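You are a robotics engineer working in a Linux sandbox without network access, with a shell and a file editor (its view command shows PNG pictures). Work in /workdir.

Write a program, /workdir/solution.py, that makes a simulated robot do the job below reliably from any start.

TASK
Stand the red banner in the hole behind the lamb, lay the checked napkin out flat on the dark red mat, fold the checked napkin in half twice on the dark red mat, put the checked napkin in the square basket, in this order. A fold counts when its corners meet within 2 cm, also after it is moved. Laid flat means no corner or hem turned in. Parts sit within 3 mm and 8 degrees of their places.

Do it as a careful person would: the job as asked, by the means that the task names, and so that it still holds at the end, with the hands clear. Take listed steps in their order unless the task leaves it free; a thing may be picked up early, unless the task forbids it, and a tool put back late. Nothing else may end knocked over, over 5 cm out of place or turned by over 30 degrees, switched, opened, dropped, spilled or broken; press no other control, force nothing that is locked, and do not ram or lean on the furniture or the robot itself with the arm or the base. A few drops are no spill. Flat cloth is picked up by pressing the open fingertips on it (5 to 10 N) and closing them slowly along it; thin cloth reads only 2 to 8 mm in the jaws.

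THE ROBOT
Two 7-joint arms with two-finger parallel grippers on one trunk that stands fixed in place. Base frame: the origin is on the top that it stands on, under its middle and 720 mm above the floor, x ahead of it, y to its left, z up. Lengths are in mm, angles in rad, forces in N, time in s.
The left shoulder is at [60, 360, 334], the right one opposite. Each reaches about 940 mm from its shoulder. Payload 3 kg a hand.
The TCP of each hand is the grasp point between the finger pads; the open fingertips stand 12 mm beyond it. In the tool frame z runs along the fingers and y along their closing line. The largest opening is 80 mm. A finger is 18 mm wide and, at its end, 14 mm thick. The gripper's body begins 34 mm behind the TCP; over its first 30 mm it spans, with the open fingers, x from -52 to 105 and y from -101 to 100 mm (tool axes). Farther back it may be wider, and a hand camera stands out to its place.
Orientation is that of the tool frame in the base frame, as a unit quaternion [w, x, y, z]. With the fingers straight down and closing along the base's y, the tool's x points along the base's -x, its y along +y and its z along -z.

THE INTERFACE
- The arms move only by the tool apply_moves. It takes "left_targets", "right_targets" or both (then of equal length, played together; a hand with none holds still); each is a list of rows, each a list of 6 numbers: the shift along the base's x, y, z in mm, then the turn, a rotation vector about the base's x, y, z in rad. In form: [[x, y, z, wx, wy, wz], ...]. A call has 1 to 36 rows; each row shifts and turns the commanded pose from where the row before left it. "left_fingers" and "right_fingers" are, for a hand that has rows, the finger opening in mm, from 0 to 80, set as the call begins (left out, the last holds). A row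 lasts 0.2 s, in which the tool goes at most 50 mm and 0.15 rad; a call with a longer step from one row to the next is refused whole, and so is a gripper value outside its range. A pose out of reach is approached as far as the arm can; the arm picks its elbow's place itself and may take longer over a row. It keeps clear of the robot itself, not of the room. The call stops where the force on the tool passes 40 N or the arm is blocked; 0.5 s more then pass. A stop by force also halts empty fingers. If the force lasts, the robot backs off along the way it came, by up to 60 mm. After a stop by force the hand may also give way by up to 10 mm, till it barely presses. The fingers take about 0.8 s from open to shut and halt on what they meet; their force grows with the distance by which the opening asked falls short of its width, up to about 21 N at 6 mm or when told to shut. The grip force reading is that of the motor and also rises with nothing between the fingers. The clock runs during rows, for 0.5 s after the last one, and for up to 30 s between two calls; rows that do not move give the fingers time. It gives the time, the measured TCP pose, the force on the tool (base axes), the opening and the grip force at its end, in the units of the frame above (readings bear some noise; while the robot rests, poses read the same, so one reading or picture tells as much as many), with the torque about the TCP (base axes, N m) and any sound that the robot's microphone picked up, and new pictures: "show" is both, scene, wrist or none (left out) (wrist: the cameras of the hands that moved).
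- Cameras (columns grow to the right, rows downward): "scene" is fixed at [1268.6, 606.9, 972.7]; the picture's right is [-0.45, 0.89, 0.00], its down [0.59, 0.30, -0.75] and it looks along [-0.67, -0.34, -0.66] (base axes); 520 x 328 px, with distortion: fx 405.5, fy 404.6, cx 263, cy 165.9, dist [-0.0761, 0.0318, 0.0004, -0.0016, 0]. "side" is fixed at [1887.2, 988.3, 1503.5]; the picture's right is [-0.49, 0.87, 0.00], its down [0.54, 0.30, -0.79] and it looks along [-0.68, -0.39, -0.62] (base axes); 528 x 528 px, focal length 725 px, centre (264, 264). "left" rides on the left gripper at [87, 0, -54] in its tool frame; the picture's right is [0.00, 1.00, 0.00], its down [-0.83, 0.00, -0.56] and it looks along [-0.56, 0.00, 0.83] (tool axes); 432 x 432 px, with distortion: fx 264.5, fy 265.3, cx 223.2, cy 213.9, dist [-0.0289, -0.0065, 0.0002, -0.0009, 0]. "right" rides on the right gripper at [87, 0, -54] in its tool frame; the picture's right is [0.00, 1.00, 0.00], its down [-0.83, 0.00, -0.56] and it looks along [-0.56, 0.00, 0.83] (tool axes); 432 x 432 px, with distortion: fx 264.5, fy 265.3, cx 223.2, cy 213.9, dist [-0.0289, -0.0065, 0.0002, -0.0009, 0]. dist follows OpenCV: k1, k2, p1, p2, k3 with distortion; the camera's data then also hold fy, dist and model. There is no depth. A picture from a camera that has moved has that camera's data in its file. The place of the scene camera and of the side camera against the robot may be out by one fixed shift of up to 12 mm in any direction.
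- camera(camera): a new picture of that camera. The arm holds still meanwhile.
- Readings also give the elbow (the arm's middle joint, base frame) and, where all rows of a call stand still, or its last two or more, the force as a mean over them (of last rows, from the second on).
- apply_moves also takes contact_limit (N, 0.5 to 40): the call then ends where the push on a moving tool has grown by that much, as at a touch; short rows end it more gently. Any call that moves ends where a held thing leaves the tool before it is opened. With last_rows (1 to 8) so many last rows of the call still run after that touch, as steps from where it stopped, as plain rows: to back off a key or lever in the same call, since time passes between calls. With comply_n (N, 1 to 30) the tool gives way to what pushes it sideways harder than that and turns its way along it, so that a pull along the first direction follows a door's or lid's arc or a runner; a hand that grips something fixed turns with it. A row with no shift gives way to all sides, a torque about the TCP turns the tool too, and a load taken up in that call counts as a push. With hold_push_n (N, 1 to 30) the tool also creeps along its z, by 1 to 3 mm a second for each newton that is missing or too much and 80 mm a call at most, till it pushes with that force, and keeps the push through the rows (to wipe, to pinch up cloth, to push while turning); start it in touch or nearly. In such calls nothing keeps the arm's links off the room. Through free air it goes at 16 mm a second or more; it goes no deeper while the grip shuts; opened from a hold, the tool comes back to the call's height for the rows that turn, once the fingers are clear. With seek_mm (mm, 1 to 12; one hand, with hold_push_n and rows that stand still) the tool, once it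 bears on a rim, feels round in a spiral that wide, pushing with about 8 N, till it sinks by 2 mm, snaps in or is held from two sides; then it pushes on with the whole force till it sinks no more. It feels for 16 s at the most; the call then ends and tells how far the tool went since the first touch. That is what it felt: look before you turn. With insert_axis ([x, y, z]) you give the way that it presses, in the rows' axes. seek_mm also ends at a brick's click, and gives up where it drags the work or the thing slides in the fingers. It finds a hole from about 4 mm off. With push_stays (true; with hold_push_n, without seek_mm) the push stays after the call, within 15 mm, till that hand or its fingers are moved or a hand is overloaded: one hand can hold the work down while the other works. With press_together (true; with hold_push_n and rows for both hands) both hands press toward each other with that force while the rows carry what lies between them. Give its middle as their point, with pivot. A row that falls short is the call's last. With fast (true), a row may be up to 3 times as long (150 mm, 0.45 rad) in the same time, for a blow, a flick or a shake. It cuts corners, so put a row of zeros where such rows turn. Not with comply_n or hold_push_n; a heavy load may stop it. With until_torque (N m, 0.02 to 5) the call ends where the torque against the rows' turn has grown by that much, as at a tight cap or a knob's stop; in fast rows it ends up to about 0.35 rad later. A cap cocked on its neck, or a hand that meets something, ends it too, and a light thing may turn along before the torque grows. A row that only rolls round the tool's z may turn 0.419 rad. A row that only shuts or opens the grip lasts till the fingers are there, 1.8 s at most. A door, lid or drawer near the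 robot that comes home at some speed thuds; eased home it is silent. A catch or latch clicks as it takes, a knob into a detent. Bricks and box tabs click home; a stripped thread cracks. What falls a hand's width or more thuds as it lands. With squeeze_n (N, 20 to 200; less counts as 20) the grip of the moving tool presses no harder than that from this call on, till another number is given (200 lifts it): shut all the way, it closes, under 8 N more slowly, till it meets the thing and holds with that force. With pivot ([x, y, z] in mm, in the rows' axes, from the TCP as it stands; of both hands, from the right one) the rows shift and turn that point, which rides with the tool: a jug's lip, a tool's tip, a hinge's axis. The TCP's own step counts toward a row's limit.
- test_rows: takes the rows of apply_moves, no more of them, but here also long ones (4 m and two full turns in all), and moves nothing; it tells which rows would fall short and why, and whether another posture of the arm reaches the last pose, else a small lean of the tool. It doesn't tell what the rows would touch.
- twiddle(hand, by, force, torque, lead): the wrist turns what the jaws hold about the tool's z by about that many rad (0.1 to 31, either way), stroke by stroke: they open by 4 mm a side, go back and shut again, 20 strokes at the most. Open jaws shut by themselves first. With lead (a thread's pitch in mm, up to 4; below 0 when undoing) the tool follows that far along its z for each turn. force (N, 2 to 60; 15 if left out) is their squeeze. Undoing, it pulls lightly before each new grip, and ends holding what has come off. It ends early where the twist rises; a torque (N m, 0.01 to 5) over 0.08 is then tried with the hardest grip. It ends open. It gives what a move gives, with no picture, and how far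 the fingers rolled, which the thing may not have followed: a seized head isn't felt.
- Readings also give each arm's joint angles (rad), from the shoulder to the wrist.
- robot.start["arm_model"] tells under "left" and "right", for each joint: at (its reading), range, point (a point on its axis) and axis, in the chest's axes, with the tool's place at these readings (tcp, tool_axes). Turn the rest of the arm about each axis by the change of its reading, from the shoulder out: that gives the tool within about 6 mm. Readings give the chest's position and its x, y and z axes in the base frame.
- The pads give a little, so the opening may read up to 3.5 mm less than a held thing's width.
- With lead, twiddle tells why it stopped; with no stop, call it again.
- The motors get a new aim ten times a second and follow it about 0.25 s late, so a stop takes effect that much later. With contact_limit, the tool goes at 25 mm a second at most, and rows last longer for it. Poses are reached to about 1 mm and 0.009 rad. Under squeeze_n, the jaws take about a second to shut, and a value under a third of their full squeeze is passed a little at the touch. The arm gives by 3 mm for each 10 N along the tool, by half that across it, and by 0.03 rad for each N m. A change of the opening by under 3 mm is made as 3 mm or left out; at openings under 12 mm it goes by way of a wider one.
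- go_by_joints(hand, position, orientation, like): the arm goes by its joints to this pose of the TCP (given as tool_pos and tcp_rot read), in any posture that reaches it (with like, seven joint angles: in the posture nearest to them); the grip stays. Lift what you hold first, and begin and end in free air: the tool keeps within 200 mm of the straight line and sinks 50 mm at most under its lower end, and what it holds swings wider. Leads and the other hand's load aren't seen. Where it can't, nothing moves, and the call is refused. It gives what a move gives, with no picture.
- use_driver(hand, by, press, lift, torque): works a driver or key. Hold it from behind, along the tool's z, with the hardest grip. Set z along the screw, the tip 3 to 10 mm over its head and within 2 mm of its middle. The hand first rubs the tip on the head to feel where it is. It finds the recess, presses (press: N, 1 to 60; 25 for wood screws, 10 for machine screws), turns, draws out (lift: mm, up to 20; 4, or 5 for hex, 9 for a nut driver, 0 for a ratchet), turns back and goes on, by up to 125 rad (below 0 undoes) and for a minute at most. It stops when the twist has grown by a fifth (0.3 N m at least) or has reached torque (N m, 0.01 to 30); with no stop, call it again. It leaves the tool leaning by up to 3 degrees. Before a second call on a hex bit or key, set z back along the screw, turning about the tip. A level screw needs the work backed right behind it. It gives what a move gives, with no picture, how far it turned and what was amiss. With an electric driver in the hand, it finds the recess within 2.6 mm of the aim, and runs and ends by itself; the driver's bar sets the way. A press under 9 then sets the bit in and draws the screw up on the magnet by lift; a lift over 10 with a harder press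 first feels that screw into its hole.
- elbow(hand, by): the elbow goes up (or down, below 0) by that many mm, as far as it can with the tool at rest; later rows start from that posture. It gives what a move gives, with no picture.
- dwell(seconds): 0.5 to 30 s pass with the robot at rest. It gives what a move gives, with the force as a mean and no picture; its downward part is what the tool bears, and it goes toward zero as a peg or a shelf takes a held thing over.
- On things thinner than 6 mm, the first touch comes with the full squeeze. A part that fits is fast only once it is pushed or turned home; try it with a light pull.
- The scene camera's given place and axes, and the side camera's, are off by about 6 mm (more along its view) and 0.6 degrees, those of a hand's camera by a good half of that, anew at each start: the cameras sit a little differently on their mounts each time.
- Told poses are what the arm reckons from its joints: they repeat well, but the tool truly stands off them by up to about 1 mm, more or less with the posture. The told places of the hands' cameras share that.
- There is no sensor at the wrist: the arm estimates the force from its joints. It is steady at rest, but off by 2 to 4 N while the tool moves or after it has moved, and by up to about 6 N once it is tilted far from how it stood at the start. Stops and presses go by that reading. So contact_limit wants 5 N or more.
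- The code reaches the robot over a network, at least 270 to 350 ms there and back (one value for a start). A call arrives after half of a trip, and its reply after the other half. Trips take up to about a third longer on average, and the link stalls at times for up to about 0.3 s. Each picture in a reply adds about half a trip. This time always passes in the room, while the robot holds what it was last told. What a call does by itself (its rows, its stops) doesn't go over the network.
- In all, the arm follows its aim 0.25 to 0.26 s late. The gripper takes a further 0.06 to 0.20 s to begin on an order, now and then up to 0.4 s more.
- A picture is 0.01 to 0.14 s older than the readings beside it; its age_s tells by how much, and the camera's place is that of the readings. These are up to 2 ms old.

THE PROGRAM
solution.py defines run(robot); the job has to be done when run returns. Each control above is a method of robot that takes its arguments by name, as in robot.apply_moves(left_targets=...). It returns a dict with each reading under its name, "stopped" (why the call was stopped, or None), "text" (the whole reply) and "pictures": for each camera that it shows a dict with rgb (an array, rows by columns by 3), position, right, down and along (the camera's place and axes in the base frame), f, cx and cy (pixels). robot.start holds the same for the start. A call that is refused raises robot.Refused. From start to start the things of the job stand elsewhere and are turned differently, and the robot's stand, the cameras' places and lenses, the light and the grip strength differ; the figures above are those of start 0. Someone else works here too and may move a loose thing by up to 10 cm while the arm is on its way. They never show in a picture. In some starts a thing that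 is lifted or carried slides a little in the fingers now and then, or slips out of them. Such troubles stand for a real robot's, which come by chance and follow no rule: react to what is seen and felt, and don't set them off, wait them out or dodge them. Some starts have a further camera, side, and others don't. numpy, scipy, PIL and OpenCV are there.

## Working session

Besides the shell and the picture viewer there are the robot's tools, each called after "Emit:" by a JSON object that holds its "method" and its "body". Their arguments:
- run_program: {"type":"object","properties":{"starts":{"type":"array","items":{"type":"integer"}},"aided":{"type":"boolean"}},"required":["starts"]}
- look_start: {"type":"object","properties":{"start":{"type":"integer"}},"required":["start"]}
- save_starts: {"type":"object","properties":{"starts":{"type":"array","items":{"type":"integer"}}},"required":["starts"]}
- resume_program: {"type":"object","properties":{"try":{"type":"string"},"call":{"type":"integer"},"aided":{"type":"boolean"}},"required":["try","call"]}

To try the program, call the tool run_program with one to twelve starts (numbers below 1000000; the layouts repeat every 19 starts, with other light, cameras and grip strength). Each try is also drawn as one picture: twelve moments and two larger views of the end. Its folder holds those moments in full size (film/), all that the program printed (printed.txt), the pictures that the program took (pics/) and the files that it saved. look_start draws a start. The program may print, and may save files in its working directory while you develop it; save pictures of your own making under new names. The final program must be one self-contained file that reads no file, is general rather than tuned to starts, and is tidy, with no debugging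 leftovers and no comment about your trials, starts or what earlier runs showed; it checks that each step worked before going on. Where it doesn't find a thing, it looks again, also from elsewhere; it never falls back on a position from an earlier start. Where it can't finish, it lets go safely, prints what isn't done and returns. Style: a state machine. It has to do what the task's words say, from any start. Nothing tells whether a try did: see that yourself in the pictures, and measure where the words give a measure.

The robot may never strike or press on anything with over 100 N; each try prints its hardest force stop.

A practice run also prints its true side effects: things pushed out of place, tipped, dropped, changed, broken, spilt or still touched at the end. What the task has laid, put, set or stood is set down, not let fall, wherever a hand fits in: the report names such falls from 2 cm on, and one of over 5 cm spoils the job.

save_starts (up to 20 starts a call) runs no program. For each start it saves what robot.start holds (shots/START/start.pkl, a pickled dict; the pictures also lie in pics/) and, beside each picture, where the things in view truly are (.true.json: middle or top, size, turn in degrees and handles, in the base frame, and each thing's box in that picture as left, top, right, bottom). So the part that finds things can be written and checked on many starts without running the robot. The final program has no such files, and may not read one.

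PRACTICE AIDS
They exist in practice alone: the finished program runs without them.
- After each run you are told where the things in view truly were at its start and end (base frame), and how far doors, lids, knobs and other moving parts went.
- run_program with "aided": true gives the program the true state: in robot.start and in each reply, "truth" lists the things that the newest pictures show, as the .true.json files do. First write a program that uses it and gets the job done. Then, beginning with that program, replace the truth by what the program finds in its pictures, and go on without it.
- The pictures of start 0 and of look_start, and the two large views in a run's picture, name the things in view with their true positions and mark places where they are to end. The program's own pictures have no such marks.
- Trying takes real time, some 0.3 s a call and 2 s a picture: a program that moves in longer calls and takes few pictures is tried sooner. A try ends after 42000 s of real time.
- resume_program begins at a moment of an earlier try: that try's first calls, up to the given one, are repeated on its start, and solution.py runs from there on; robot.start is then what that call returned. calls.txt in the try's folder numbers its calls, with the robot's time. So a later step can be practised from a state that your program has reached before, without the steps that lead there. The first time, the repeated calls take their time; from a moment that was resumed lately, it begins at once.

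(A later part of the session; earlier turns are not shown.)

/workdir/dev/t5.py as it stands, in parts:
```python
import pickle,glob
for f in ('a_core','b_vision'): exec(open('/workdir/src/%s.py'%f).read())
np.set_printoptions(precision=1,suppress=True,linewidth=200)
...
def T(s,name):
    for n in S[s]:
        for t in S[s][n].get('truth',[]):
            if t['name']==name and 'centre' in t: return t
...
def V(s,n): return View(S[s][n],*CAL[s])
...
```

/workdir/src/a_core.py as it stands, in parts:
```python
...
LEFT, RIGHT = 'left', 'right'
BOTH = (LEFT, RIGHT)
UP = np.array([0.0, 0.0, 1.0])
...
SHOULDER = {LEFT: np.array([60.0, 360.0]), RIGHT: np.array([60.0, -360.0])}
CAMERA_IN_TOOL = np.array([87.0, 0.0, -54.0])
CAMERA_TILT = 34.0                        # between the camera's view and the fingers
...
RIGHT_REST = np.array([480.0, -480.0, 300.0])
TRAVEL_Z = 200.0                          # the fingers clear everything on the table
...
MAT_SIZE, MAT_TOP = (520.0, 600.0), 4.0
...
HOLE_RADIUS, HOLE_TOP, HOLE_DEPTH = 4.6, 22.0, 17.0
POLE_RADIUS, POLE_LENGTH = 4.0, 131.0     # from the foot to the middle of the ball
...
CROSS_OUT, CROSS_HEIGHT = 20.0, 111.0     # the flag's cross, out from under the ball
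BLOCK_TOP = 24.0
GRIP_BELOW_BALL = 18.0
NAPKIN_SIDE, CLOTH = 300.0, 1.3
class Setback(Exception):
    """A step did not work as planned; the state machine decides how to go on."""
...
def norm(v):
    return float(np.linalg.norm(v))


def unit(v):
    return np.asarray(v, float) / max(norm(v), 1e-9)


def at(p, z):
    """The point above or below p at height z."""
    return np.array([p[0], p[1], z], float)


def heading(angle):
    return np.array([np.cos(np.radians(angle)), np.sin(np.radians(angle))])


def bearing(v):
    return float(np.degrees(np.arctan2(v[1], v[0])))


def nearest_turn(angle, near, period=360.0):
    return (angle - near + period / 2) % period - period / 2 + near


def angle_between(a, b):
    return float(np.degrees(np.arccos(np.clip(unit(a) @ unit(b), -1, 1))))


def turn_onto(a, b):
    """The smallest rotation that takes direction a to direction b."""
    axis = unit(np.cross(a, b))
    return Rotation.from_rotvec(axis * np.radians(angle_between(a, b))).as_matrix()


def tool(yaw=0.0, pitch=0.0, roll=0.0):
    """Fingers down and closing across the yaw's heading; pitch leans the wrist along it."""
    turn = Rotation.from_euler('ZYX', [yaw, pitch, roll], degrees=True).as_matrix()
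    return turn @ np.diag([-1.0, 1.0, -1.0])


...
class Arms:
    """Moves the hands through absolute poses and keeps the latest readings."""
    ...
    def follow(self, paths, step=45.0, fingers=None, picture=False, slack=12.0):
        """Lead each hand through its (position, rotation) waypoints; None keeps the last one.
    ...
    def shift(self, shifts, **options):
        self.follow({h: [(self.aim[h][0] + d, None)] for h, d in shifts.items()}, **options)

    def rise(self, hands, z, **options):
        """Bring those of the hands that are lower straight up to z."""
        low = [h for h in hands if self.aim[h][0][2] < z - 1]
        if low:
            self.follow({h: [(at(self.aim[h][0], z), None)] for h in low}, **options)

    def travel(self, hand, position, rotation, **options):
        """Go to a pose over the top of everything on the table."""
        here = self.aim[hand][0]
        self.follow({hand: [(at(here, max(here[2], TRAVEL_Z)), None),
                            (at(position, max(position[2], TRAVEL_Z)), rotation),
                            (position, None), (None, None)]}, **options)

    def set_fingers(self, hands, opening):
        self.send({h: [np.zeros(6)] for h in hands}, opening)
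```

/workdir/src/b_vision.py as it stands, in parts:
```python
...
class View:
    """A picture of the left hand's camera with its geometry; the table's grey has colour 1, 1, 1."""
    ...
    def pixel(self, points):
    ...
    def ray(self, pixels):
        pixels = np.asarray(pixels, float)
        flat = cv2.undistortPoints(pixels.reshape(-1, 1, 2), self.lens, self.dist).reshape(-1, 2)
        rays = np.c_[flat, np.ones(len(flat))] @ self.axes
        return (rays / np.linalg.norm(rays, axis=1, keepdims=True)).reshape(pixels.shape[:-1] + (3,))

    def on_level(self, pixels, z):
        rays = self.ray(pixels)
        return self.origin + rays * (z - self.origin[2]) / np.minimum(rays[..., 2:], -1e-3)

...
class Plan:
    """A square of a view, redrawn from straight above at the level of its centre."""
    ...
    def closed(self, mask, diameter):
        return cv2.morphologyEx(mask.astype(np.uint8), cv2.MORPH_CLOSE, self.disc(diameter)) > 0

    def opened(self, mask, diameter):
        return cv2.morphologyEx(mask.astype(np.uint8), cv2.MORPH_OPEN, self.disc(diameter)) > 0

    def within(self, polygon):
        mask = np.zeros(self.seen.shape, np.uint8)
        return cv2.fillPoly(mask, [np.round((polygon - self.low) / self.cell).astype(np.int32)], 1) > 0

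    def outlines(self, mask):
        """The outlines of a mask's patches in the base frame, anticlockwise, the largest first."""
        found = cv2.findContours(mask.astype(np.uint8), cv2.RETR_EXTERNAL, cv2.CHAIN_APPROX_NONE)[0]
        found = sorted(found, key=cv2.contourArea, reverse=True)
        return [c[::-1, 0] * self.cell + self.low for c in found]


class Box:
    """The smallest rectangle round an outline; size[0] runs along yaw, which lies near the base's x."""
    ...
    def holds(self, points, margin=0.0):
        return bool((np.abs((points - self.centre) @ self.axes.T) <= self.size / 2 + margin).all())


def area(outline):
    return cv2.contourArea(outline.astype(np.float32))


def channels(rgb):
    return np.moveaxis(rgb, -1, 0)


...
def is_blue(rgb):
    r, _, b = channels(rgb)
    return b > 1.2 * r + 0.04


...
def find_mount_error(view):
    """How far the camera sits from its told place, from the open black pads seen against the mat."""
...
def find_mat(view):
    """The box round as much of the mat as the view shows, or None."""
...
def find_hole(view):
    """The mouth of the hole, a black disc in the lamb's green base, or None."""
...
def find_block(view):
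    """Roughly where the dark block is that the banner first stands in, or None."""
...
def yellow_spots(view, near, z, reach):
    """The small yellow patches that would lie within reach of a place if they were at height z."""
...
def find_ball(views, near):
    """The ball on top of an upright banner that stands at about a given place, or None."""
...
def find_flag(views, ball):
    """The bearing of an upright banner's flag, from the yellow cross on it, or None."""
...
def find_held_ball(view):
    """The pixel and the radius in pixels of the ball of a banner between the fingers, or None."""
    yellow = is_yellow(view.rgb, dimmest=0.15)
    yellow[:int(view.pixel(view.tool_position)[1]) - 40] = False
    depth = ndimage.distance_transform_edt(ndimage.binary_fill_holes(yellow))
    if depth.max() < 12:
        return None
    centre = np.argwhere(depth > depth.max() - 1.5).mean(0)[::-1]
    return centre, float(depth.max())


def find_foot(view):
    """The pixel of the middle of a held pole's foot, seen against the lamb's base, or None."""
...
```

View /workdir/tmp/m.png

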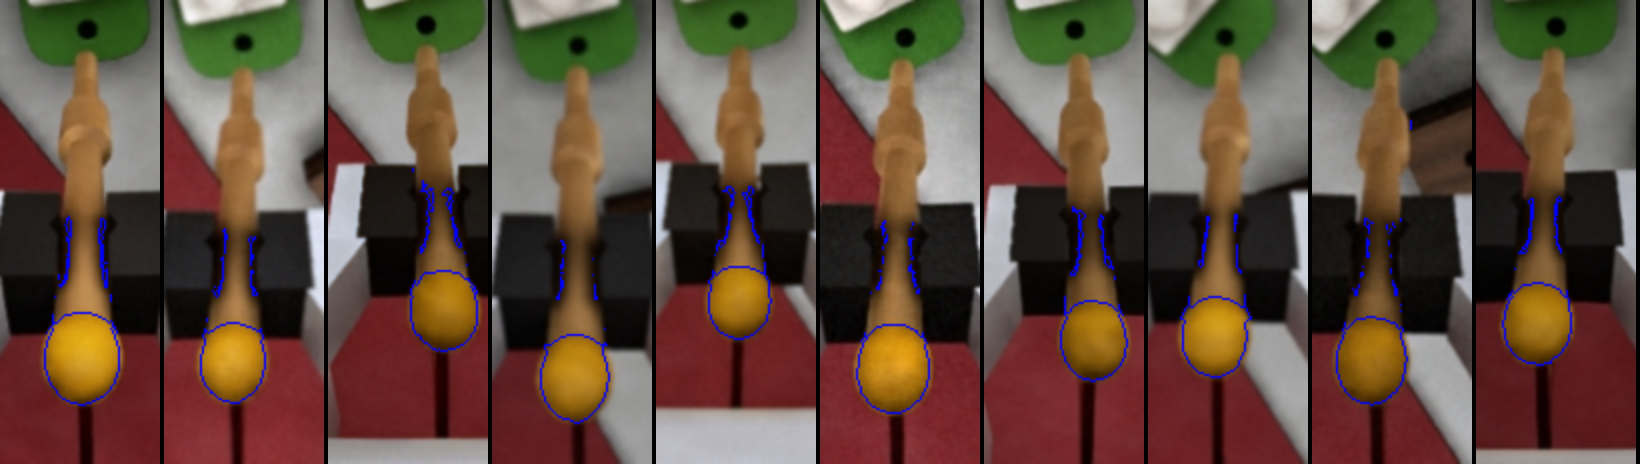

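```bash
cd /workdir/src; python3 - <<'E'
s=open('b_vision.py').read()
s=s.replace('''    """The pixel and the radius in pixels of the ball of a banner between the fingers, or None."""''','''    """The pixel of the ball of a banner between the fingers, or None."""''')
s=s.replace('''    centre = np.argwhere(depth > depth.max() - 1.5).mean(0)[::-1]
    return centre, float(depth.max())''','''    return np.argwhere(depth > depth.max() - 1.5).mean(0)[::-1]''')
s+='''

def find_held_pole(view):
    """The foot and the upward axis of a pole that runs through the TCP, or None."""
    ball_pixel, foot_pixel = find_held_ball(view), find_foot(view)
    if ball_pixel is None or foot_pixel is None:
        return None
    to_ball, to_foot = view.ray([ball_pixel, foot_pixel])
    axis = UP
    for _ in range(8):
        ball = to_ball * np.linalg.lstsq(np.c_[to_ball, -axis], view.tool_position - view.origin, rcond=None)[0][0]
        along = ball @ to_foot
        foot = to_foot * (along + np.sqrt(max(POLE_LENGTH ** 2 - ball @ ball + along ** 2, 0)))
        axis = unit(ball - foot)
    return view.origin + foot, axis
'''
open('b_vision.py','w').write(s)
E
cat > c_cloth.py <<'E'


# ---------------------------------------------------------------- the napkin's shape

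def left_of(direction):
    return np.array([-direction[1], direction[0]])


class Corner:
    """A corner of an outline, with the directions of the hems that leave it."""

    def __init__(self, outline, index):
        self.index = index
        ahead, behind = (outline[(index + sign * np.arange(6, 32)) % len(outline)] for sign in (1, -1))
        self.ahead, self.behind = (unit(arm[13:].mean(0) - arm[:13].mean(0)) for arm in (ahead, behind))
        self.angle = (bearing(self.behind) - bearing(self.ahead)) % 360
        lines = np.c_[self.ahead, -self.behind]
        meet = ahead.mean(0) + self.ahead * np.linalg.lstsq(lines, behind.mean(0) - ahead.mean(0), rcond=None)[0][0]
        self.point = meet if norm(meet - outline[index]) < 7 else outline[index]


class Napkin:
    """The napkin's outline from above: anticlockwise points, a millimetre apart."""

    def __init__(self, outline, whole):
        self.whole = whole
        smooth = ndimage.gaussian_filter1d(outline, 2.0, axis=0, mode='wrap')
        loop = np.r_[smooth, smooth[:1]]
        run = np.r_[0, np.cumsum(np.linalg.norm(np.diff(loop, axis=0), axis=1))]
        self.outline = np.stack([np.interp(np.arange(run[-1]), run, c) for c in loop.T], 1)
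        self.area = area(self.outline)
        self.box = Box(self.outline)

    def corners(self):
        ahead, behind = (np.roll(self.outline, shift, 0) - self.outline for shift in (-20, 20))
        angle = np.degrees(np.arctan2(*behind.T[::-1]) - np.arctan2(*ahead.T[::-1])) % 360
        sharpest = angle == ndimage.minimum_filter1d(angle, 41, mode='wrap')
        return [Corner(self.outline, i) for i in np.flatnonzero(sharpest & (angle < 130))]

    def corner_toward(self, direction):
        return Corner(self.outline, int(np.argmax(self.outline @ direction)))

    def stretch(self, first, second):
        """The outline from one corner on to another."""
        count = (second.index - first.index) % len(self.outline) + 1
        return np.roll(self.outline, -first.index, 0)[:count]

    def side(self, facing):
        """The side whose outward bearing is nearest to facing, a multiple of 90 degrees."""
        return Side(self, *(self.corner_toward(heading(self.box.yaw + facing + turn)) for turn in (-45, 45)))

    def sides(self):
        return [self.side(facing) for facing in (0, 90, 180, 270)]


class Side:
    """The part of a napkin's outline between two of its corners."""

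    def __init__(self, napkin, first, second):
        self.first, self.second = first, second
        self.points = napkin.stretch(first, second)
        self.length = norm(second.point - first.point)
        self.along = unit(second.point - first.point)
        self.bend = float(np.abs((self.points - first.point) @ left_of(self.along)).max())

    def point(self, run):
        """The outline's point that lies so far along from the first corner."""
        return self.points[np.argmin(np.abs((self.points - self.first.point) @ self.along - run))]

    def grip(self, run, span, inset):
        """The middle and the direction of two fingertips, span apart, set in from the outline."""
        a, b = self.point(run - span / 2), self.point(run + span / 2)
        return (a + b) / 2 + inset * left_of(unit(b - a)), unit(b - a)


def find_napkin(view, ground, z, half=340, cell=1.0):
    """The napkin, or None. On the ground's warm colour all of it shows, elsewhere its blue checks do."""
    plan = Plan(view, at(view.origin, z), half, cell)
    r, _, b = channels(plan.rgb)
    on_ground = plan.within(ground.corners(-10))
    checks = plan.closed(is_blue(plan.rgb) & plan.seen, 22)
    cloth = plan.opened(np.where(on_ground, (b > 0.8 * r) & plan.seen, checks), 5)
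    for outline in plan.outlines(cloth)[:4]:
        inside = plan.within(outline)
        if area(outline) > 5000 and checks[inside].mean() > 0.6 and np.percentile(r[inside], 85) > 0.5:
            rim = ndimage.binary_dilation(inside, iterations=3)
            return Napkin(outline, whole=bool(plan.seen[rim].all()))
    return None
E
cat > d_job.py <<'E'


# ---------------------------------------------------------------- the job

class Job:
    """The state machine. Each state is a method that returns the next state, or None at the end."""

    STEPS = ('stand the banner in the hole behind the lamb', 'lay the napkin out flat on the mat',
             'fold the napkin in half', 'fold the napkin in half again', 'put the napkin in the basket')
    VISITS = {'survey': 2, 'find_banner': 6, 'take_banner': 5, 'plant_banner': 5, 'inspect_napkin': 14}

    def __init__(self, robot):
        self.arms = Arms(robot)
        self.white = None
        self.mount_error = np.zeros(3)
        self.mat = self.basket = self.hole = self.ball = self.flag = self.napkin = None
        self.steps_done = 0
        self.visits = Counter()

    def run(self, state=None):
        state = state or self.survey
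        while state:
            name = state.__name__
            self.visits[name] += 1
            if self.visits[name] > self.VISITS.get(name, 3):
                print(f'Giving up: {name} does not succeed.')
                break
            try:
                state = state()
            except Setback as setback:
                print(f'{name}: {setback}')
                self.let_go()
                state = self.survey if name == 'survey' else self.inspect_napkin if self.steps_done else self.find_banner
        self.let_go()
        for step in self.STEPS[self.steps_done:]:
            print(f'Not done: {step}.')

    def let_go(self):
        try:
            self.arms.set_fingers(BOTH, 50)
            self.arms.rise(BOTH, TRAVEL_Z)
        except Setback as setback:
            print(f'while letting go: {setback}')

    # ---- looking

    def view(self):
        return View(self.arms.reply, self.white, self.mount_error)

    def look_from(self, camera, yaw, pitch):
        rotation = tool(yaw, pitch)
        self.arms.travel(LEFT, camera - rotation @ CAMERA_IN_TOOL, rotation, fingers=80, picture=True)
        return self.view()

    def look_down(self, place, height, yaw=0.0, pitch=CAMERA_TILT):
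        return self.look_from(at(place, height), yaw, pitch)

    def look_aslant(self, point, distance, yaw):
        tilt = np.radians(CAMERA_TILT)
        return self.look_from(point + distance * at(-np.sin(tilt) * heading(yaw), np.cos(tilt)), yaw, 0)

    def search(self, what, find, first=None):
        """Look over the table from one place after another until find succeeds."""
        middle = -150.0 if self.mat is None else self.mat.centre[1]
        places = [(440, middle + 480), (540, middle + 380), (420, middle + 250), (440, middle), (400, middle + 600)]
        for place in ([] if first is None else [first]) + places:
            found = find(self.look_down(place, 520))
            if found is not None:
                return found
        raise Setback(f'{what} is not to be seen')

    def rest_right_arm(self):
        if norm(self.arms.aim[RIGHT][0] - RIGHT_REST) > 20:
            self.arms.travel(RIGHT, RIGHT_REST, tool())

    def survey(self):
        """Learn the light, the mat's place and how the camera sits on the hand."""
        self.rest_right_arm()
        self.white = np.ones(3)
        self.white = self.search('the table', table_colour)
        mat = find_mat(self.view()) or self.search('the mat', find_mat)
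        place = np.array([mat.centre[0], mat.corners()[:, 1].max() - MAT_SIZE[1] / 2])
        for aside in (80, 20, -40):
            error = find_mount_error(self.look_down(place + (-20, aside), 220))
            if error is not None:
                self.mount_error = self.mount_error + error
                break
        else:
            raise Setback('the finger pads do not show against the mat')
        for height in (520, 570):
            self.mat = find_mat(self.look_down(place + (0, 40), height))
            if self.mat and np.abs(self.mat.size - MAT_SIZE).max() < 40:
                return self.find_banner
            place = self.mat.centre if self.mat else place
        raise Setback('the mat does not show whole')

    # ---- the banner

    def outward(self, place):
        return bearing(place[:2] - SHOULDER[LEFT])

    def locate_hole(self, lamb):
        for turn, out in ((0, 50), (-40, 90), (30, 20)):
            yaw = self.outward(lamb)
            hole = find_hole(self.look_down(lamb[:2] + out * heading(yaw), 290, yaw + turn))
            if hole is not None:
                return hole
        raise Setback('the hole behind the lamb is not to be seen')

    def locate_upright_banner(self, place):
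        """The ball and the flag's bearing of a banner that stands at about this place, or None."""
        views = []
        for turn in (20, -50, -90, 55):
            views.append(self.look_near(at(place, CROSS_HEIGHT), self.outward(place) + turn))
            ball = find_ball(views, place)
            flag = None if ball is None else find_flag(views, ball)
            if flag is not None:
                return ball, flag
        return None

    def look_near(self, point, yaw):
        return self.look_from(point + at(-90 * heading(yaw), 180), yaw, 15)

    def find_banner(self):
        lamb = self.search('the lamb', find_lamb)
        block = find_block(self.view())
        if block is None:
            block = self.search("the banner's block", find_block)
        self.hole = self.locate_hole(lamb)
        found = self.locate_upright_banner(block)
        if found is None:
            raise Setback('the banner does not stand in its block')
        self.ball, self.flag = found
        return self.take_banner

    def take_banner(self):
        """Grip the pole just under its ball, the flag between the fingers, and draw it out."""
        arms = self.arms
        yaw = nearest_turn(self.flag, self.outward(self.ball) - 45, 180)
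        axis = unit(at(np.tan(np.radians(BLOCK_LEAN)) * heading(self.flag), 1))
        rotation = turn_onto(UP, axis) @ tool(yaw, POLE_PITCH)
        arms.travel(LEFT, self.ball + 40 * axis, rotation, fingers=44, picture=True)
        view = self.view()
        spots = yellow_spots(view, self.ball, self.ball[2], 6)
        if not spots:
            raise Setback('the banner is no longer where it was')
        ball = view.on_level(spots[0], self.ball[2])
        arms.follow({LEFT: [(ball - GRIP_BELOW_BALL * axis, None), (None, None)]}, step=15, picture=True)
        view = self.view()
        seen = find_held_ball(view)
        if seen is None or norm(seen - view.pixel(ball)) > 25:
            raise Setback('the banner is not between the fingers')
        arms.set_fingers([LEFT], 0)
        if not 5 < arms.opening(LEFT) < 12:
            raise Setback('the fingers did not close on the pole')
        arms.shift({LEFT: 60 * axis}, step=10)
        return self.plant_banner

    def plant_banner(self):
        """Bring the pole's foot over the hole by sight and lower it until it bears."""
        arms = self.arms
        rotation = tool(self.outward(self.hole), POLE_PITCH)
        hover = at(self.hole, HOLE_TOP + POLE_LENGTH - GRIP_BELOW_BALL + 34)
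        arms.follow({LEFT: [(hover + 14 * UP, rotation), (hover, None), (None, None)]}, step=30, picture=True)
        for _ in range(6):
            view = self.view()
            pole, hole = find_held_pole(view), find_hole(view)
            if pole is None or hole is None:
                raise Setback('the pole or the hole does not show')
            self.hole = hole
            foot, axis = pole
            if angle_between(axis, UP) > 3 or norm((hole - foot)[:2]) > 8:
                turn = turn_onto(axis, UP)
                arms.follow({LEFT: [(hole + 34 * UP + turn @ (view.tool_position - foot), turn @ view.tool_rotation),
                                    (None, None)]}, step=15, picture=True)
                continue
            arms.shift({LEFT: hole + 5 * UP - foot}, step=10)
            sunk = self.lower_until_touch(HOLE_DEPTH + 9) - 5
            if sunk > HOLE_DEPTH - 6:
                arms.shift({LEFT: 2 * UP})
                arms.set_fingers([LEFT], 44)
                arms.shift({LEFT: 60 * UP}, step=15)
                return self.check_banner
            arms.follow({LEFT: [(view.tool_position, None), (None, None)]}, step=10, picture=True)
        raise Setback('the pole does not go into the hole')

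    def lower_until_touch(self, depth):
        """Lower the left hand slowly until it meets something; returns how far it went."""
        top = self.arms.position(LEFT)[2]
        try:
            self.arms.send({LEFT: [[0, 0, -depth / 30, 0, 0, 0]] * 30}, contact_limit=7)
        except Setback:
            pass
        position, rotation = self.arms.aim[LEFT]
        self.arms.aim[LEFT] = (at(position, self.arms.position(LEFT)[2]), rotation)
        return top - self.arms.position(LEFT)[2]

    def check_banner(self):
        found = self.locate_upright_banner(self.hole)
        if found is None or angle_between(found[0] - self.hole + HOLE_DEPTH * UP, UP) > 8:
            raise Setback('the banner does not stand in the hole')
        self.ball = found[0]
        self.steps_done = 1
        return self.inspect_napkin

    # ---- the napkin

    def locate_napkin(self):
        def from_afar(view):
            return find_napkin(view, self.mat, MAT_TOP, 440, 2)

        napkin = self.napkin
        for attempt in range(4):
            if napkin is None:
                napkin = self.search('the napkin', from_afar)
            place, size = (napkin.box.centre, norm(napkin.box.size)) if isinstance(napkin, Napkin) else napkin
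            height = np.clip(0.9 * size + 60 * attempt, 290, 480)
            view = self.look_down(np.minimum(place, (620, 1e9)), height, 0, 18)
            napkin = find_napkin(view, self.mat, MAT_TOP + CLOTH)
            if napkin and napkin.whole and norm(napkin.box.centre - place) < 90:
                return napkin
        raise Setback('the napkin does not show whole')

    def work_place(self):
        """Where on the mat both arms reach well."""
        x, y = self.mat.centre
        return np.array([np.clip(450, x - 70, x + 70), np.clip(-60, y - 90, y + 30)])

    def inspect_napkin(self):
        self.rest_right_arm()
        napkin = self.napkin = self.locate_napkin()
        short, long = np.sort(napkin.box.size)
        share = napkin.area / NAPKIN_SIDE ** 2
        if not self.mat.holds(napkin.outline, 30):
            self.steps_done = 1
            return self.fetch_napkin
        if share > 0.93 and all(s.length > 280 and s.bend < 16 for s in napkin.sides()):
            self.steps_done = 2
            return self.fold_once
        if self.steps_done >= 2 and 0.46 < share < 0.54 and short < 175 and 285 < long < 325:
            self.steps_done = 3
            return self.fold_again
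        if self.steps_done >= 3 and 0.21 < share < 0.3 and long < 180:
            self.steps_done = 4
            return self.carry_to_basket
        self.steps_done = 1
        return self.spread_napkin

    def press(self, poses, level, opening, depth=2.0):
        """Set the open fingertips of one or both hands on cloth whose top lies at that level."""
        arms, contact = self.arms, {}
        for hand, (place, rotation) in poses.items():
            tips = np.array([[x, y, 12] for x in (-9, 9) for y in (-opening / 2 - 14, opening / 2 + 14)])
            contact[hand] = at(place, level + 0.3 - (tips @ rotation[2]).min())
            arms.travel(hand, at(place, TRAVEL_Z), rotation, fingers=opening)
        arms.follow({h: [(p + above * UP, None) for above in (50, 8, 3, -depth, -depth)] for h, p in contact.items()},
                    step=[45, 20, 2.5, 0.8, 1], picture=True)

    def pinch(self, hands):
        """Shut the fingers along the cloth and check that they hold some."""
        tremor = [[0.02 * (-1) ** i, 0, 0, 0, 0, 0] for i in range(6)]
        self.arms.send({h: tremor for h in hands}, 0)

    def check_holding(self, hands):
        for hand in hands:
            if self.arms.opening(hand) < 0.9:
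                raise Setback(f'the {hand} hand holds no cloth')

    def fetch_napkin(self):
        """Draw the napkin onto the mat by one corner, which opens the hems that trail."""
        arms, opening = self.arms, 50
        corner = self.napkin.corner_toward(heading(-45))
        place = corner.point + 38 * corner.ahead + 20 * corner.behind
        self.press({LEFT: (place, tool(nearest_turn(bearing(corner.ahead) - 90, -30, 180)))}, CLOTH, opening)
        self.pinch([LEFT])
        arms.rise([LEFT], 50, step=10)
        self.check_holding([LEFT])
        y = self.mat.centre[1]
        arms.follow({LEFT: [((640, y + 200, 50), None), ((520, y + 20, 50), tool(-30)),
                            ((370, y - 90, 45), tool(-50)), ((380, y - 83, 22), None)]}, step=25)
        arms.set_fingers([LEFT], 30)
        self.napkin = (np.array([480, y + 50]), 450)
        return self.inspect_napkin

    def spread_napkin(self):
        """Lift the napkin by the two corners of one hem and draw it out over the mat."""
        arms, napkin, opening = self.arms, self.napkin, 36
        corners = [c for c in napkin.corners() if 55 < c.angle < 125]
        hems = [Side(napkin, a, b) for a in corners for b in corners if a is not b]
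        hems = [h for h in hems if 275 < h.length < 312 and len(h.points) < 320]
        if not hems:
            raise Setback('no hem lies open')
        hem = min(hems, key=lambda h: abs(len(h.points) - NAPKIN_SIDE) + abs(h.length - NAPKIN_SIDE) - 10 * h.along[1])
        inset = opening / 2 + 9
        grips = [hem.grip(run, opening, 11) for run in (inset, hem.length - inset)]
        if hem.along @ (-0.2, 1) > 0:
            grips.reverse()
        across = unit(grips[0][0] - grips[1][0])
        yaw = bearing(across) - 90
        self.press({h: (p, tool(nearest_turn(bearing(d) - 90, yaw, 180))) for h, (p, d) in zip(BOTH, grips)},
                   MAT_TOP + CLOTH, opening)
        half = NAPKIN_SIDE / 2 - inset - opening / 2
        slide = at(across, 0) * (norm(grips[0][0] - grips[1][0]) / 2 - half)
        arms.shift({LEFT: -slide, RIGHT: slide}, step=4)
        self.pinch(BOTH)
        arms.rise(BOTH, 60, step=15)
        self.check_holding(BOTH)
        x, y = self.work_place()

        def lead(waypoints, **options):
            arms.follow({h: [((x + ahead, y + sign * (half + wider), z), tool()) for ahead, z, wider in waypoints]
                         for h, sign in zip(BOTH, (1, -1))}, **options)

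        lead([(-30, 250, 0), (-170, 350, 0)], step=25)
        self.check_holding(BOTH)
        lead([(-170, 312, 0), (-120, 262, 0), (70, 85, 0), (140, 35, 0)], step=20)
        lead([(146, 28, 0), (146, 20, -8), (146, 16, -8)], step=[4, 3, 0.8])
        arms.set_fingers(BOTH, opening)
        lead([(146, 16, opening / 2), (146, 80, opening / 2)], step=[4, 20])
        self.napkin = (np.array([x + 5, y]), 425)
        return self.inspect_napkin

    def fold_once(self):
        """Lift the napkin by the middles of two opposite hems and lay it down doubled."""
        arms, opening = self.arms, 54
        sides = self.napkin.side(180), self.napkin.side(0)
        grips = [side.grip(side.length / 2, opening + 14, 12) for side in sides]
        self.press({h: (p, tool(nearest_turn(bearing(d) - 90, 0, 180))) for h, (p, d) in zip(BOTH, grips)},
                   MAT_TOP + CLOTH, opening)
        self.pinch(BOTH)
        arms.rise(BOTH, 60, step=15)
        self.check_holding(BOTH)
        half = norm(grips[0][0] - grips[1][0]) / 2 + 1
        x, y = self.work_place() + (0, 120)

        def lead(waypoints, **options):
            arms.follow({h: [((x + sign * half, y - ahead, z), tool()) for ahead, z in waypoints]
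                         for h, sign in zip(BOTH, (-1, 1))}, **options)

        arms.rise(BOTH, 175, step=20)
        lead([(0, 175)] * 5, step=20)
        self.check_holding(BOTH)
        lead([(0, 148), (20, 132), (140, 32), (170, 24)], step=12)
        arms.set_fingers(BOTH, 40)
        lead([(195, 30), (200, 80)], step=[6, 20])
        self.napkin = (np.array([x, y - 110]), 370)
        return self.inspect_napkin

    def fold_again(self):
        """Lift the strip by the middles of its long sides and lay it down doubled."""
        arms, opening = self.arms, 56
        sides = self.napkin.side(90), self.napkin.side(270)
        grips = [side.grip(side.length / 2, opening + 14, inset) for side, inset in zip(sides, (10, 17))]
        self.press({h: (p, tool(bearing(d) + 90, -16)) for h, (p, d) in zip(BOTH, grips)}, MAT_TOP + CLOTH, opening)
        self.pinch(BOTH)
        arms.rise(BOTH, 60, step=15)
        self.check_holding(BOTH)
        half = norm(grips[0][0] - grips[1][0]) / 2
        x, y = self.work_place() + (-70, 15)

        def lead(waypoints, **options):
            arms.follow({h: [((x + ahead, y + sign * half, z), tool(-90 * sign, -16)) for ahead, z in waypoints]
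                         for h, sign in zip(BOTH, (1, -1))}, **options)

        arms.rise(BOTH, 175, step=20)
        lead([(0, 175)] * 4, step=20)
        self.check_holding(BOTH)
        lead([(0, 148), (20, 132), (140, 34), (170, 27)], step=12)
        arms.set_fingers(BOTH, 40)
        lead([(195, 33), (200, 80)], step=[6, 20])
        arms.shift({LEFT: (0, 40, 120), RIGHT: (0, -40, 120)})
        self.napkin = (np.array([x + 110, y]), 220)
        return self.inspect_napkin

    def carry_to_basket(self):
        """Take the napkin by the middle of its last crease and lay it down in the basket."""
        arms, opening = self.arms, 48
        self.basket = self.search('the basket', find_basket)
        crease = self.napkin.side(0)
        place, _ = crease.grip(crease.length / 2 + 10, 30, 36 - opening / 2)
        inward = left_of(crease.along)
        self.press({LEFT: (place, tool(bearing(crease.along) - 180))}, 7, opening, depth=0.5)
        for left in (36, 24, 12, 0):
            arms.follow({LEFT: [(arms.aim[LEFT][0] + at(6 * inward, 0), None), (None, None)]}, fingers=left)
        self.pinch([LEFT])
        arms.follow({LEFT: [(at(place + 30 * inward, 60), None), (at(place + 110 * inward, 190), None)]}, step=15)
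        self.check_holding([LEFT])
        x, y = self.basket.centre - (88, 0)
        leaning = tool(-90, 0, -22)
        arms.follow({LEFT: [((450, place[1] + 50, 320), tool(-90)), ((420, y, 320), leaning), ((x, y, 200), None)]})
        self.check_holding([LEFT])
        arms.follow({LEFT: [((x, y, 150), None), ((x + 20, y, 130), None), ((x + 120, y, 38), tool(-90, 0, -15)),
                            ((x + 138, y, 28), tool(-90, 0, -8))]}, step=12)
        arms.set_fingers([LEFT], 30)
        arms.follow({LEFT: [((x + 152, y, 40), tool(-90)), ((x + 165, y, 100), None)]}, step=[6, 20])
        return self.check_basket

    def check_basket(self):
        view = self.look_down(self.basket.centre, 300, 0, 18)
        self.napkin = find_napkin(view, self.basket, 8)
        self.steps_done = 5
        return None


def run(robot):
    Job(robot).run()
E
sed -i 's/^GRIP_BELOW_BALL = 18.0/GRIP_BELOW_BALL, POLE_PITCH = 18.0, 20.0  # how the hand holds the pole/; s/^BLOCK_TOP = 24.0/BLOCK_TOP, BLOCK_LEAN = 24.0, 3.5         # in its block the banner leans toward its flag/' a_core.py
cat > ../dev/log.py <<'E'


# ======== development only
import pickle, traceback, time
_F = open('log.txt', 'w')
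def LOG(*a): print(*a, file=_F, flush=True)
TR = {}; KEEP = []; STATE = ['']; NCALL = [0]
def _nap():
    t = TR.get('checked napkin')
    if not t: return ''
    C = np.array(t['own_corners']); d = lambda i, j: norm(C[i] - C[j])
    return 'nap %s top%d open%.2f d01,23,03,12,02,13=%s' % (' '.join('%d,%d,%d' % tuple(p) for p in C), t['top_z'], t['lies_open'], [round(d(*k)) for k in ((0,1),(2,3),(0,3),(1,2),(0,2),(1,3))])
def _short():
    t = TR.get('checked napkin')
    if not t: return ''
    C = np.array(t['own_corners']); D = sorted(round(norm(C[i] - C[j])) for i, j in combinations(range(4), 2))
    return '%.2f%s' % (t['lies_open'], '/%d' % D[-1] if D[-1] < 80 else '/%d,%d' % (D[0], D[1]) if D[1] < 60 else '')
_send = Arms.send
def send(self, rows, fingers=None, **o):
    if DEV.get('pics') and STATE[0] in DEV['pics']: o['show'] = 'both'
    before = self.reply
    try: _send(self, rows, fingers, **o)
    finally:
        Q = self.reply; NCALL[0] += 1
        LOG('  #%d t%.0f' % (NCALL[0], Q['t']), ' | '.join('%s %s F%s w%.1f' % (h[0], Q[h + '_tool_pos'], [round(f) for f in Q[h + '_wrist_force']], Q[h + '_gripper_width']) for h in rows), Q['stopped'] or '', *[l for l in Q['text'].split('\n') if 'sound' in l or 'short' in l])
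        if Q is not before and Q.get('pictures'):
            for t in Q.get('truth') or []:
                if 'centre' in t and t['name'] in ('checked napkin', 'easter banner', 'plaster lamb', 'square basket', 'banner block', 'dark red mat'):
                    old = TR.get(t['name']); TR[t['name']] = t
                    if t['name'] == 'checked napkin':
                        if not old or old['own_corners'] != t['own_corners']: LOG('     ', _nap())
                    elif not old or norm(np.subtract(old['centre'], t['centre'])) > 1.5: LOG('     ', t['name'], t['centre'], t['yaw'], t['tilt'], t['foot_top_z'])
            q = dict(Q); q['pictures'] = {k: v for k, v in Q['pictures'].items() if k == LEFT}; KEEP.append((NCALL[0], STATE[0], q))
Arms.send = send
class Stop(BaseException): pass
TRACE = []
def _wrap(name):
    f = getattr(Job, name)
    def g(self):
        if name in DEV.get('stop', ()) and self.visits[name] >= DEV['stop'][name]: raise Stop
        STATE[0] = name; LOG('==', name, 'after call', NCALL[0])
        pickle.dump({k: v for k, v in vars(self).items() if k in ('white', 'mount_error', 'hole', 'ball', 'steps_done')} | {'mat': self.mat and self.mat.corners()}, open('state.pkl', 'wb'))
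        try: return f(self)
        finally:
            if name in ('inspect_napkin', 'check_basket') and isinstance(self.napkin, Napkin):
                n = self.napkin; LOG('   seen share %.3f' % (n.area / 9e4), 'box', n.box.size.round(), 'sides', [(round(s.length), round(s.bend), round(s.first.angle)) for s in n.sides()], 'corners', [s.first.point.round().tolist() for s in n.sides()])
                TRACE.append('[%s]' % _short())
            else: TRACE.append(name[:10])
    g.__name__ = name; setattr(Job, name, g)
for _n in [n for n in vars(Job) if n.split('_')[0] in ('survey', 'find', 'take', 'plant', 'inspect', 'fetch', 'spread', 'fold', 'carry', 'raise', 'shake') or n in ('check_banner', 'check_basket')]: _wrap(_n)
def run(robot):
    job = Job(robot); t0 = time.time()
    try:
        if 'resume' in DEV: DEV['resume'](job)
        else: job.run()
    except Stop: pass
    except Exception: print(traceback.format_exc()[-900:])
    print(*TRACE, 't=%.0f' % job.arms.reply['t'], 'real %.0f' % (time.time() - t0))
    pickle.dump((job.white, job.mount_error, job.mat and job.mat.corners(), KEEP), open('keep.pkl', 'wb'))
E
cat > ../mk.sh <<'E'
#!/bin/sh
# mk.sh 'DEV dict' [extra files]
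cd /workdir; D="$1"; shift; { cat src/[a-z]_*.py; for f in "$@"; do cat $f; done; echo; echo "DEV = $D"; cat dev/log.py; } > solution.py; python3 -m py_compile solution.py
E
chmod +x ../mk.sh; ../mk.sh "{'stop':{'inspect_napkin':1}}"
cd ../dev; cat > t7.py <<'E'
from t5 import *
ims=[]
for s in sorted(S):
    v=V(s,'s1'); m=find_mat(V(s,'s0')); n=find_napkin(v,m,4,440,2); c=n.corner_toward(heading(-45))
    print(s,n.whole,n.area,c.point,c.ahead,c.behind,c.angle, cv2.contourArea(n.outline.astype(np.float32),True))
E
python3 t7.py; df -h /workdir | tail -1
```

```text
/dev/vda        252G  2.0G   80G   3% /Traceback (most recent call last):
  File "/workdir/dev/t7.py", line 4, in <module>
    v=V(s,'s1'); m=find_mat(V(s,'s0')); n=find_napkin(v,m,4,440,2); c=n.corner_toward(heading(-45))
                                          ^^^^^^^^^^^
NameError: name 'find_napkin' is not defined. Did you mean: 'find_basket'?
```

```bash
cd /workdir/dev; sed -i "s/('a_core','b_vision')/('a_core','b_vision','c_cloth')/" t5.py; python3 t7.py
```

```text
0 True 34826.08325340273 [685.7 195.1] [0.3 0.9] [-1.   0.3] 91.45711059309801 34826.08325340273
1 True 33852.66989623476 [681.5 196.5] [0.2 1. ] [-0.9  0.3] 84.26551922004444 33852.66989623476
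3 True 34558.795100323856 [685.4 196.4] [0.2 1. ] [-1.   0.3] 87.75340967052404 34558.795100323856
4 True 34105.278976912145 [686.6 194. ] [0.3 1. ] [-1.   0.3] 90.65445127922172 34105.278976912145
5 True 32937.15372115257 [680.8 192.8] [0.2 1. ] [-1.   0.3] 86.98084122755093 32937.15372115257
7 True 35301.556451465 [687.7 195.7] [0.2 1. ] [-0.9  0.3] 85.29155376907077 35301.556451465
11 True 34429.95456214808 [683.  194.9] [0.2 1. ] [-1.   0.3] 85.02471350805789 34429.95456214808
14 True 34200.32365041273 [685.9 194.3] [0.2 1. ] [-1.   0.3] 85.5371862029344 34200.32365041273
16 True 34764.42212927621 [687.4 192.4] [0.3 1. ] [-1.   0.3] 92.83711743891217 34764.42212927621
18 True 34775.90001270175 [685.5 195.4] [0.2 1. ] [-0.9  0.3] 84.54867833580694 34775.90001270175
```

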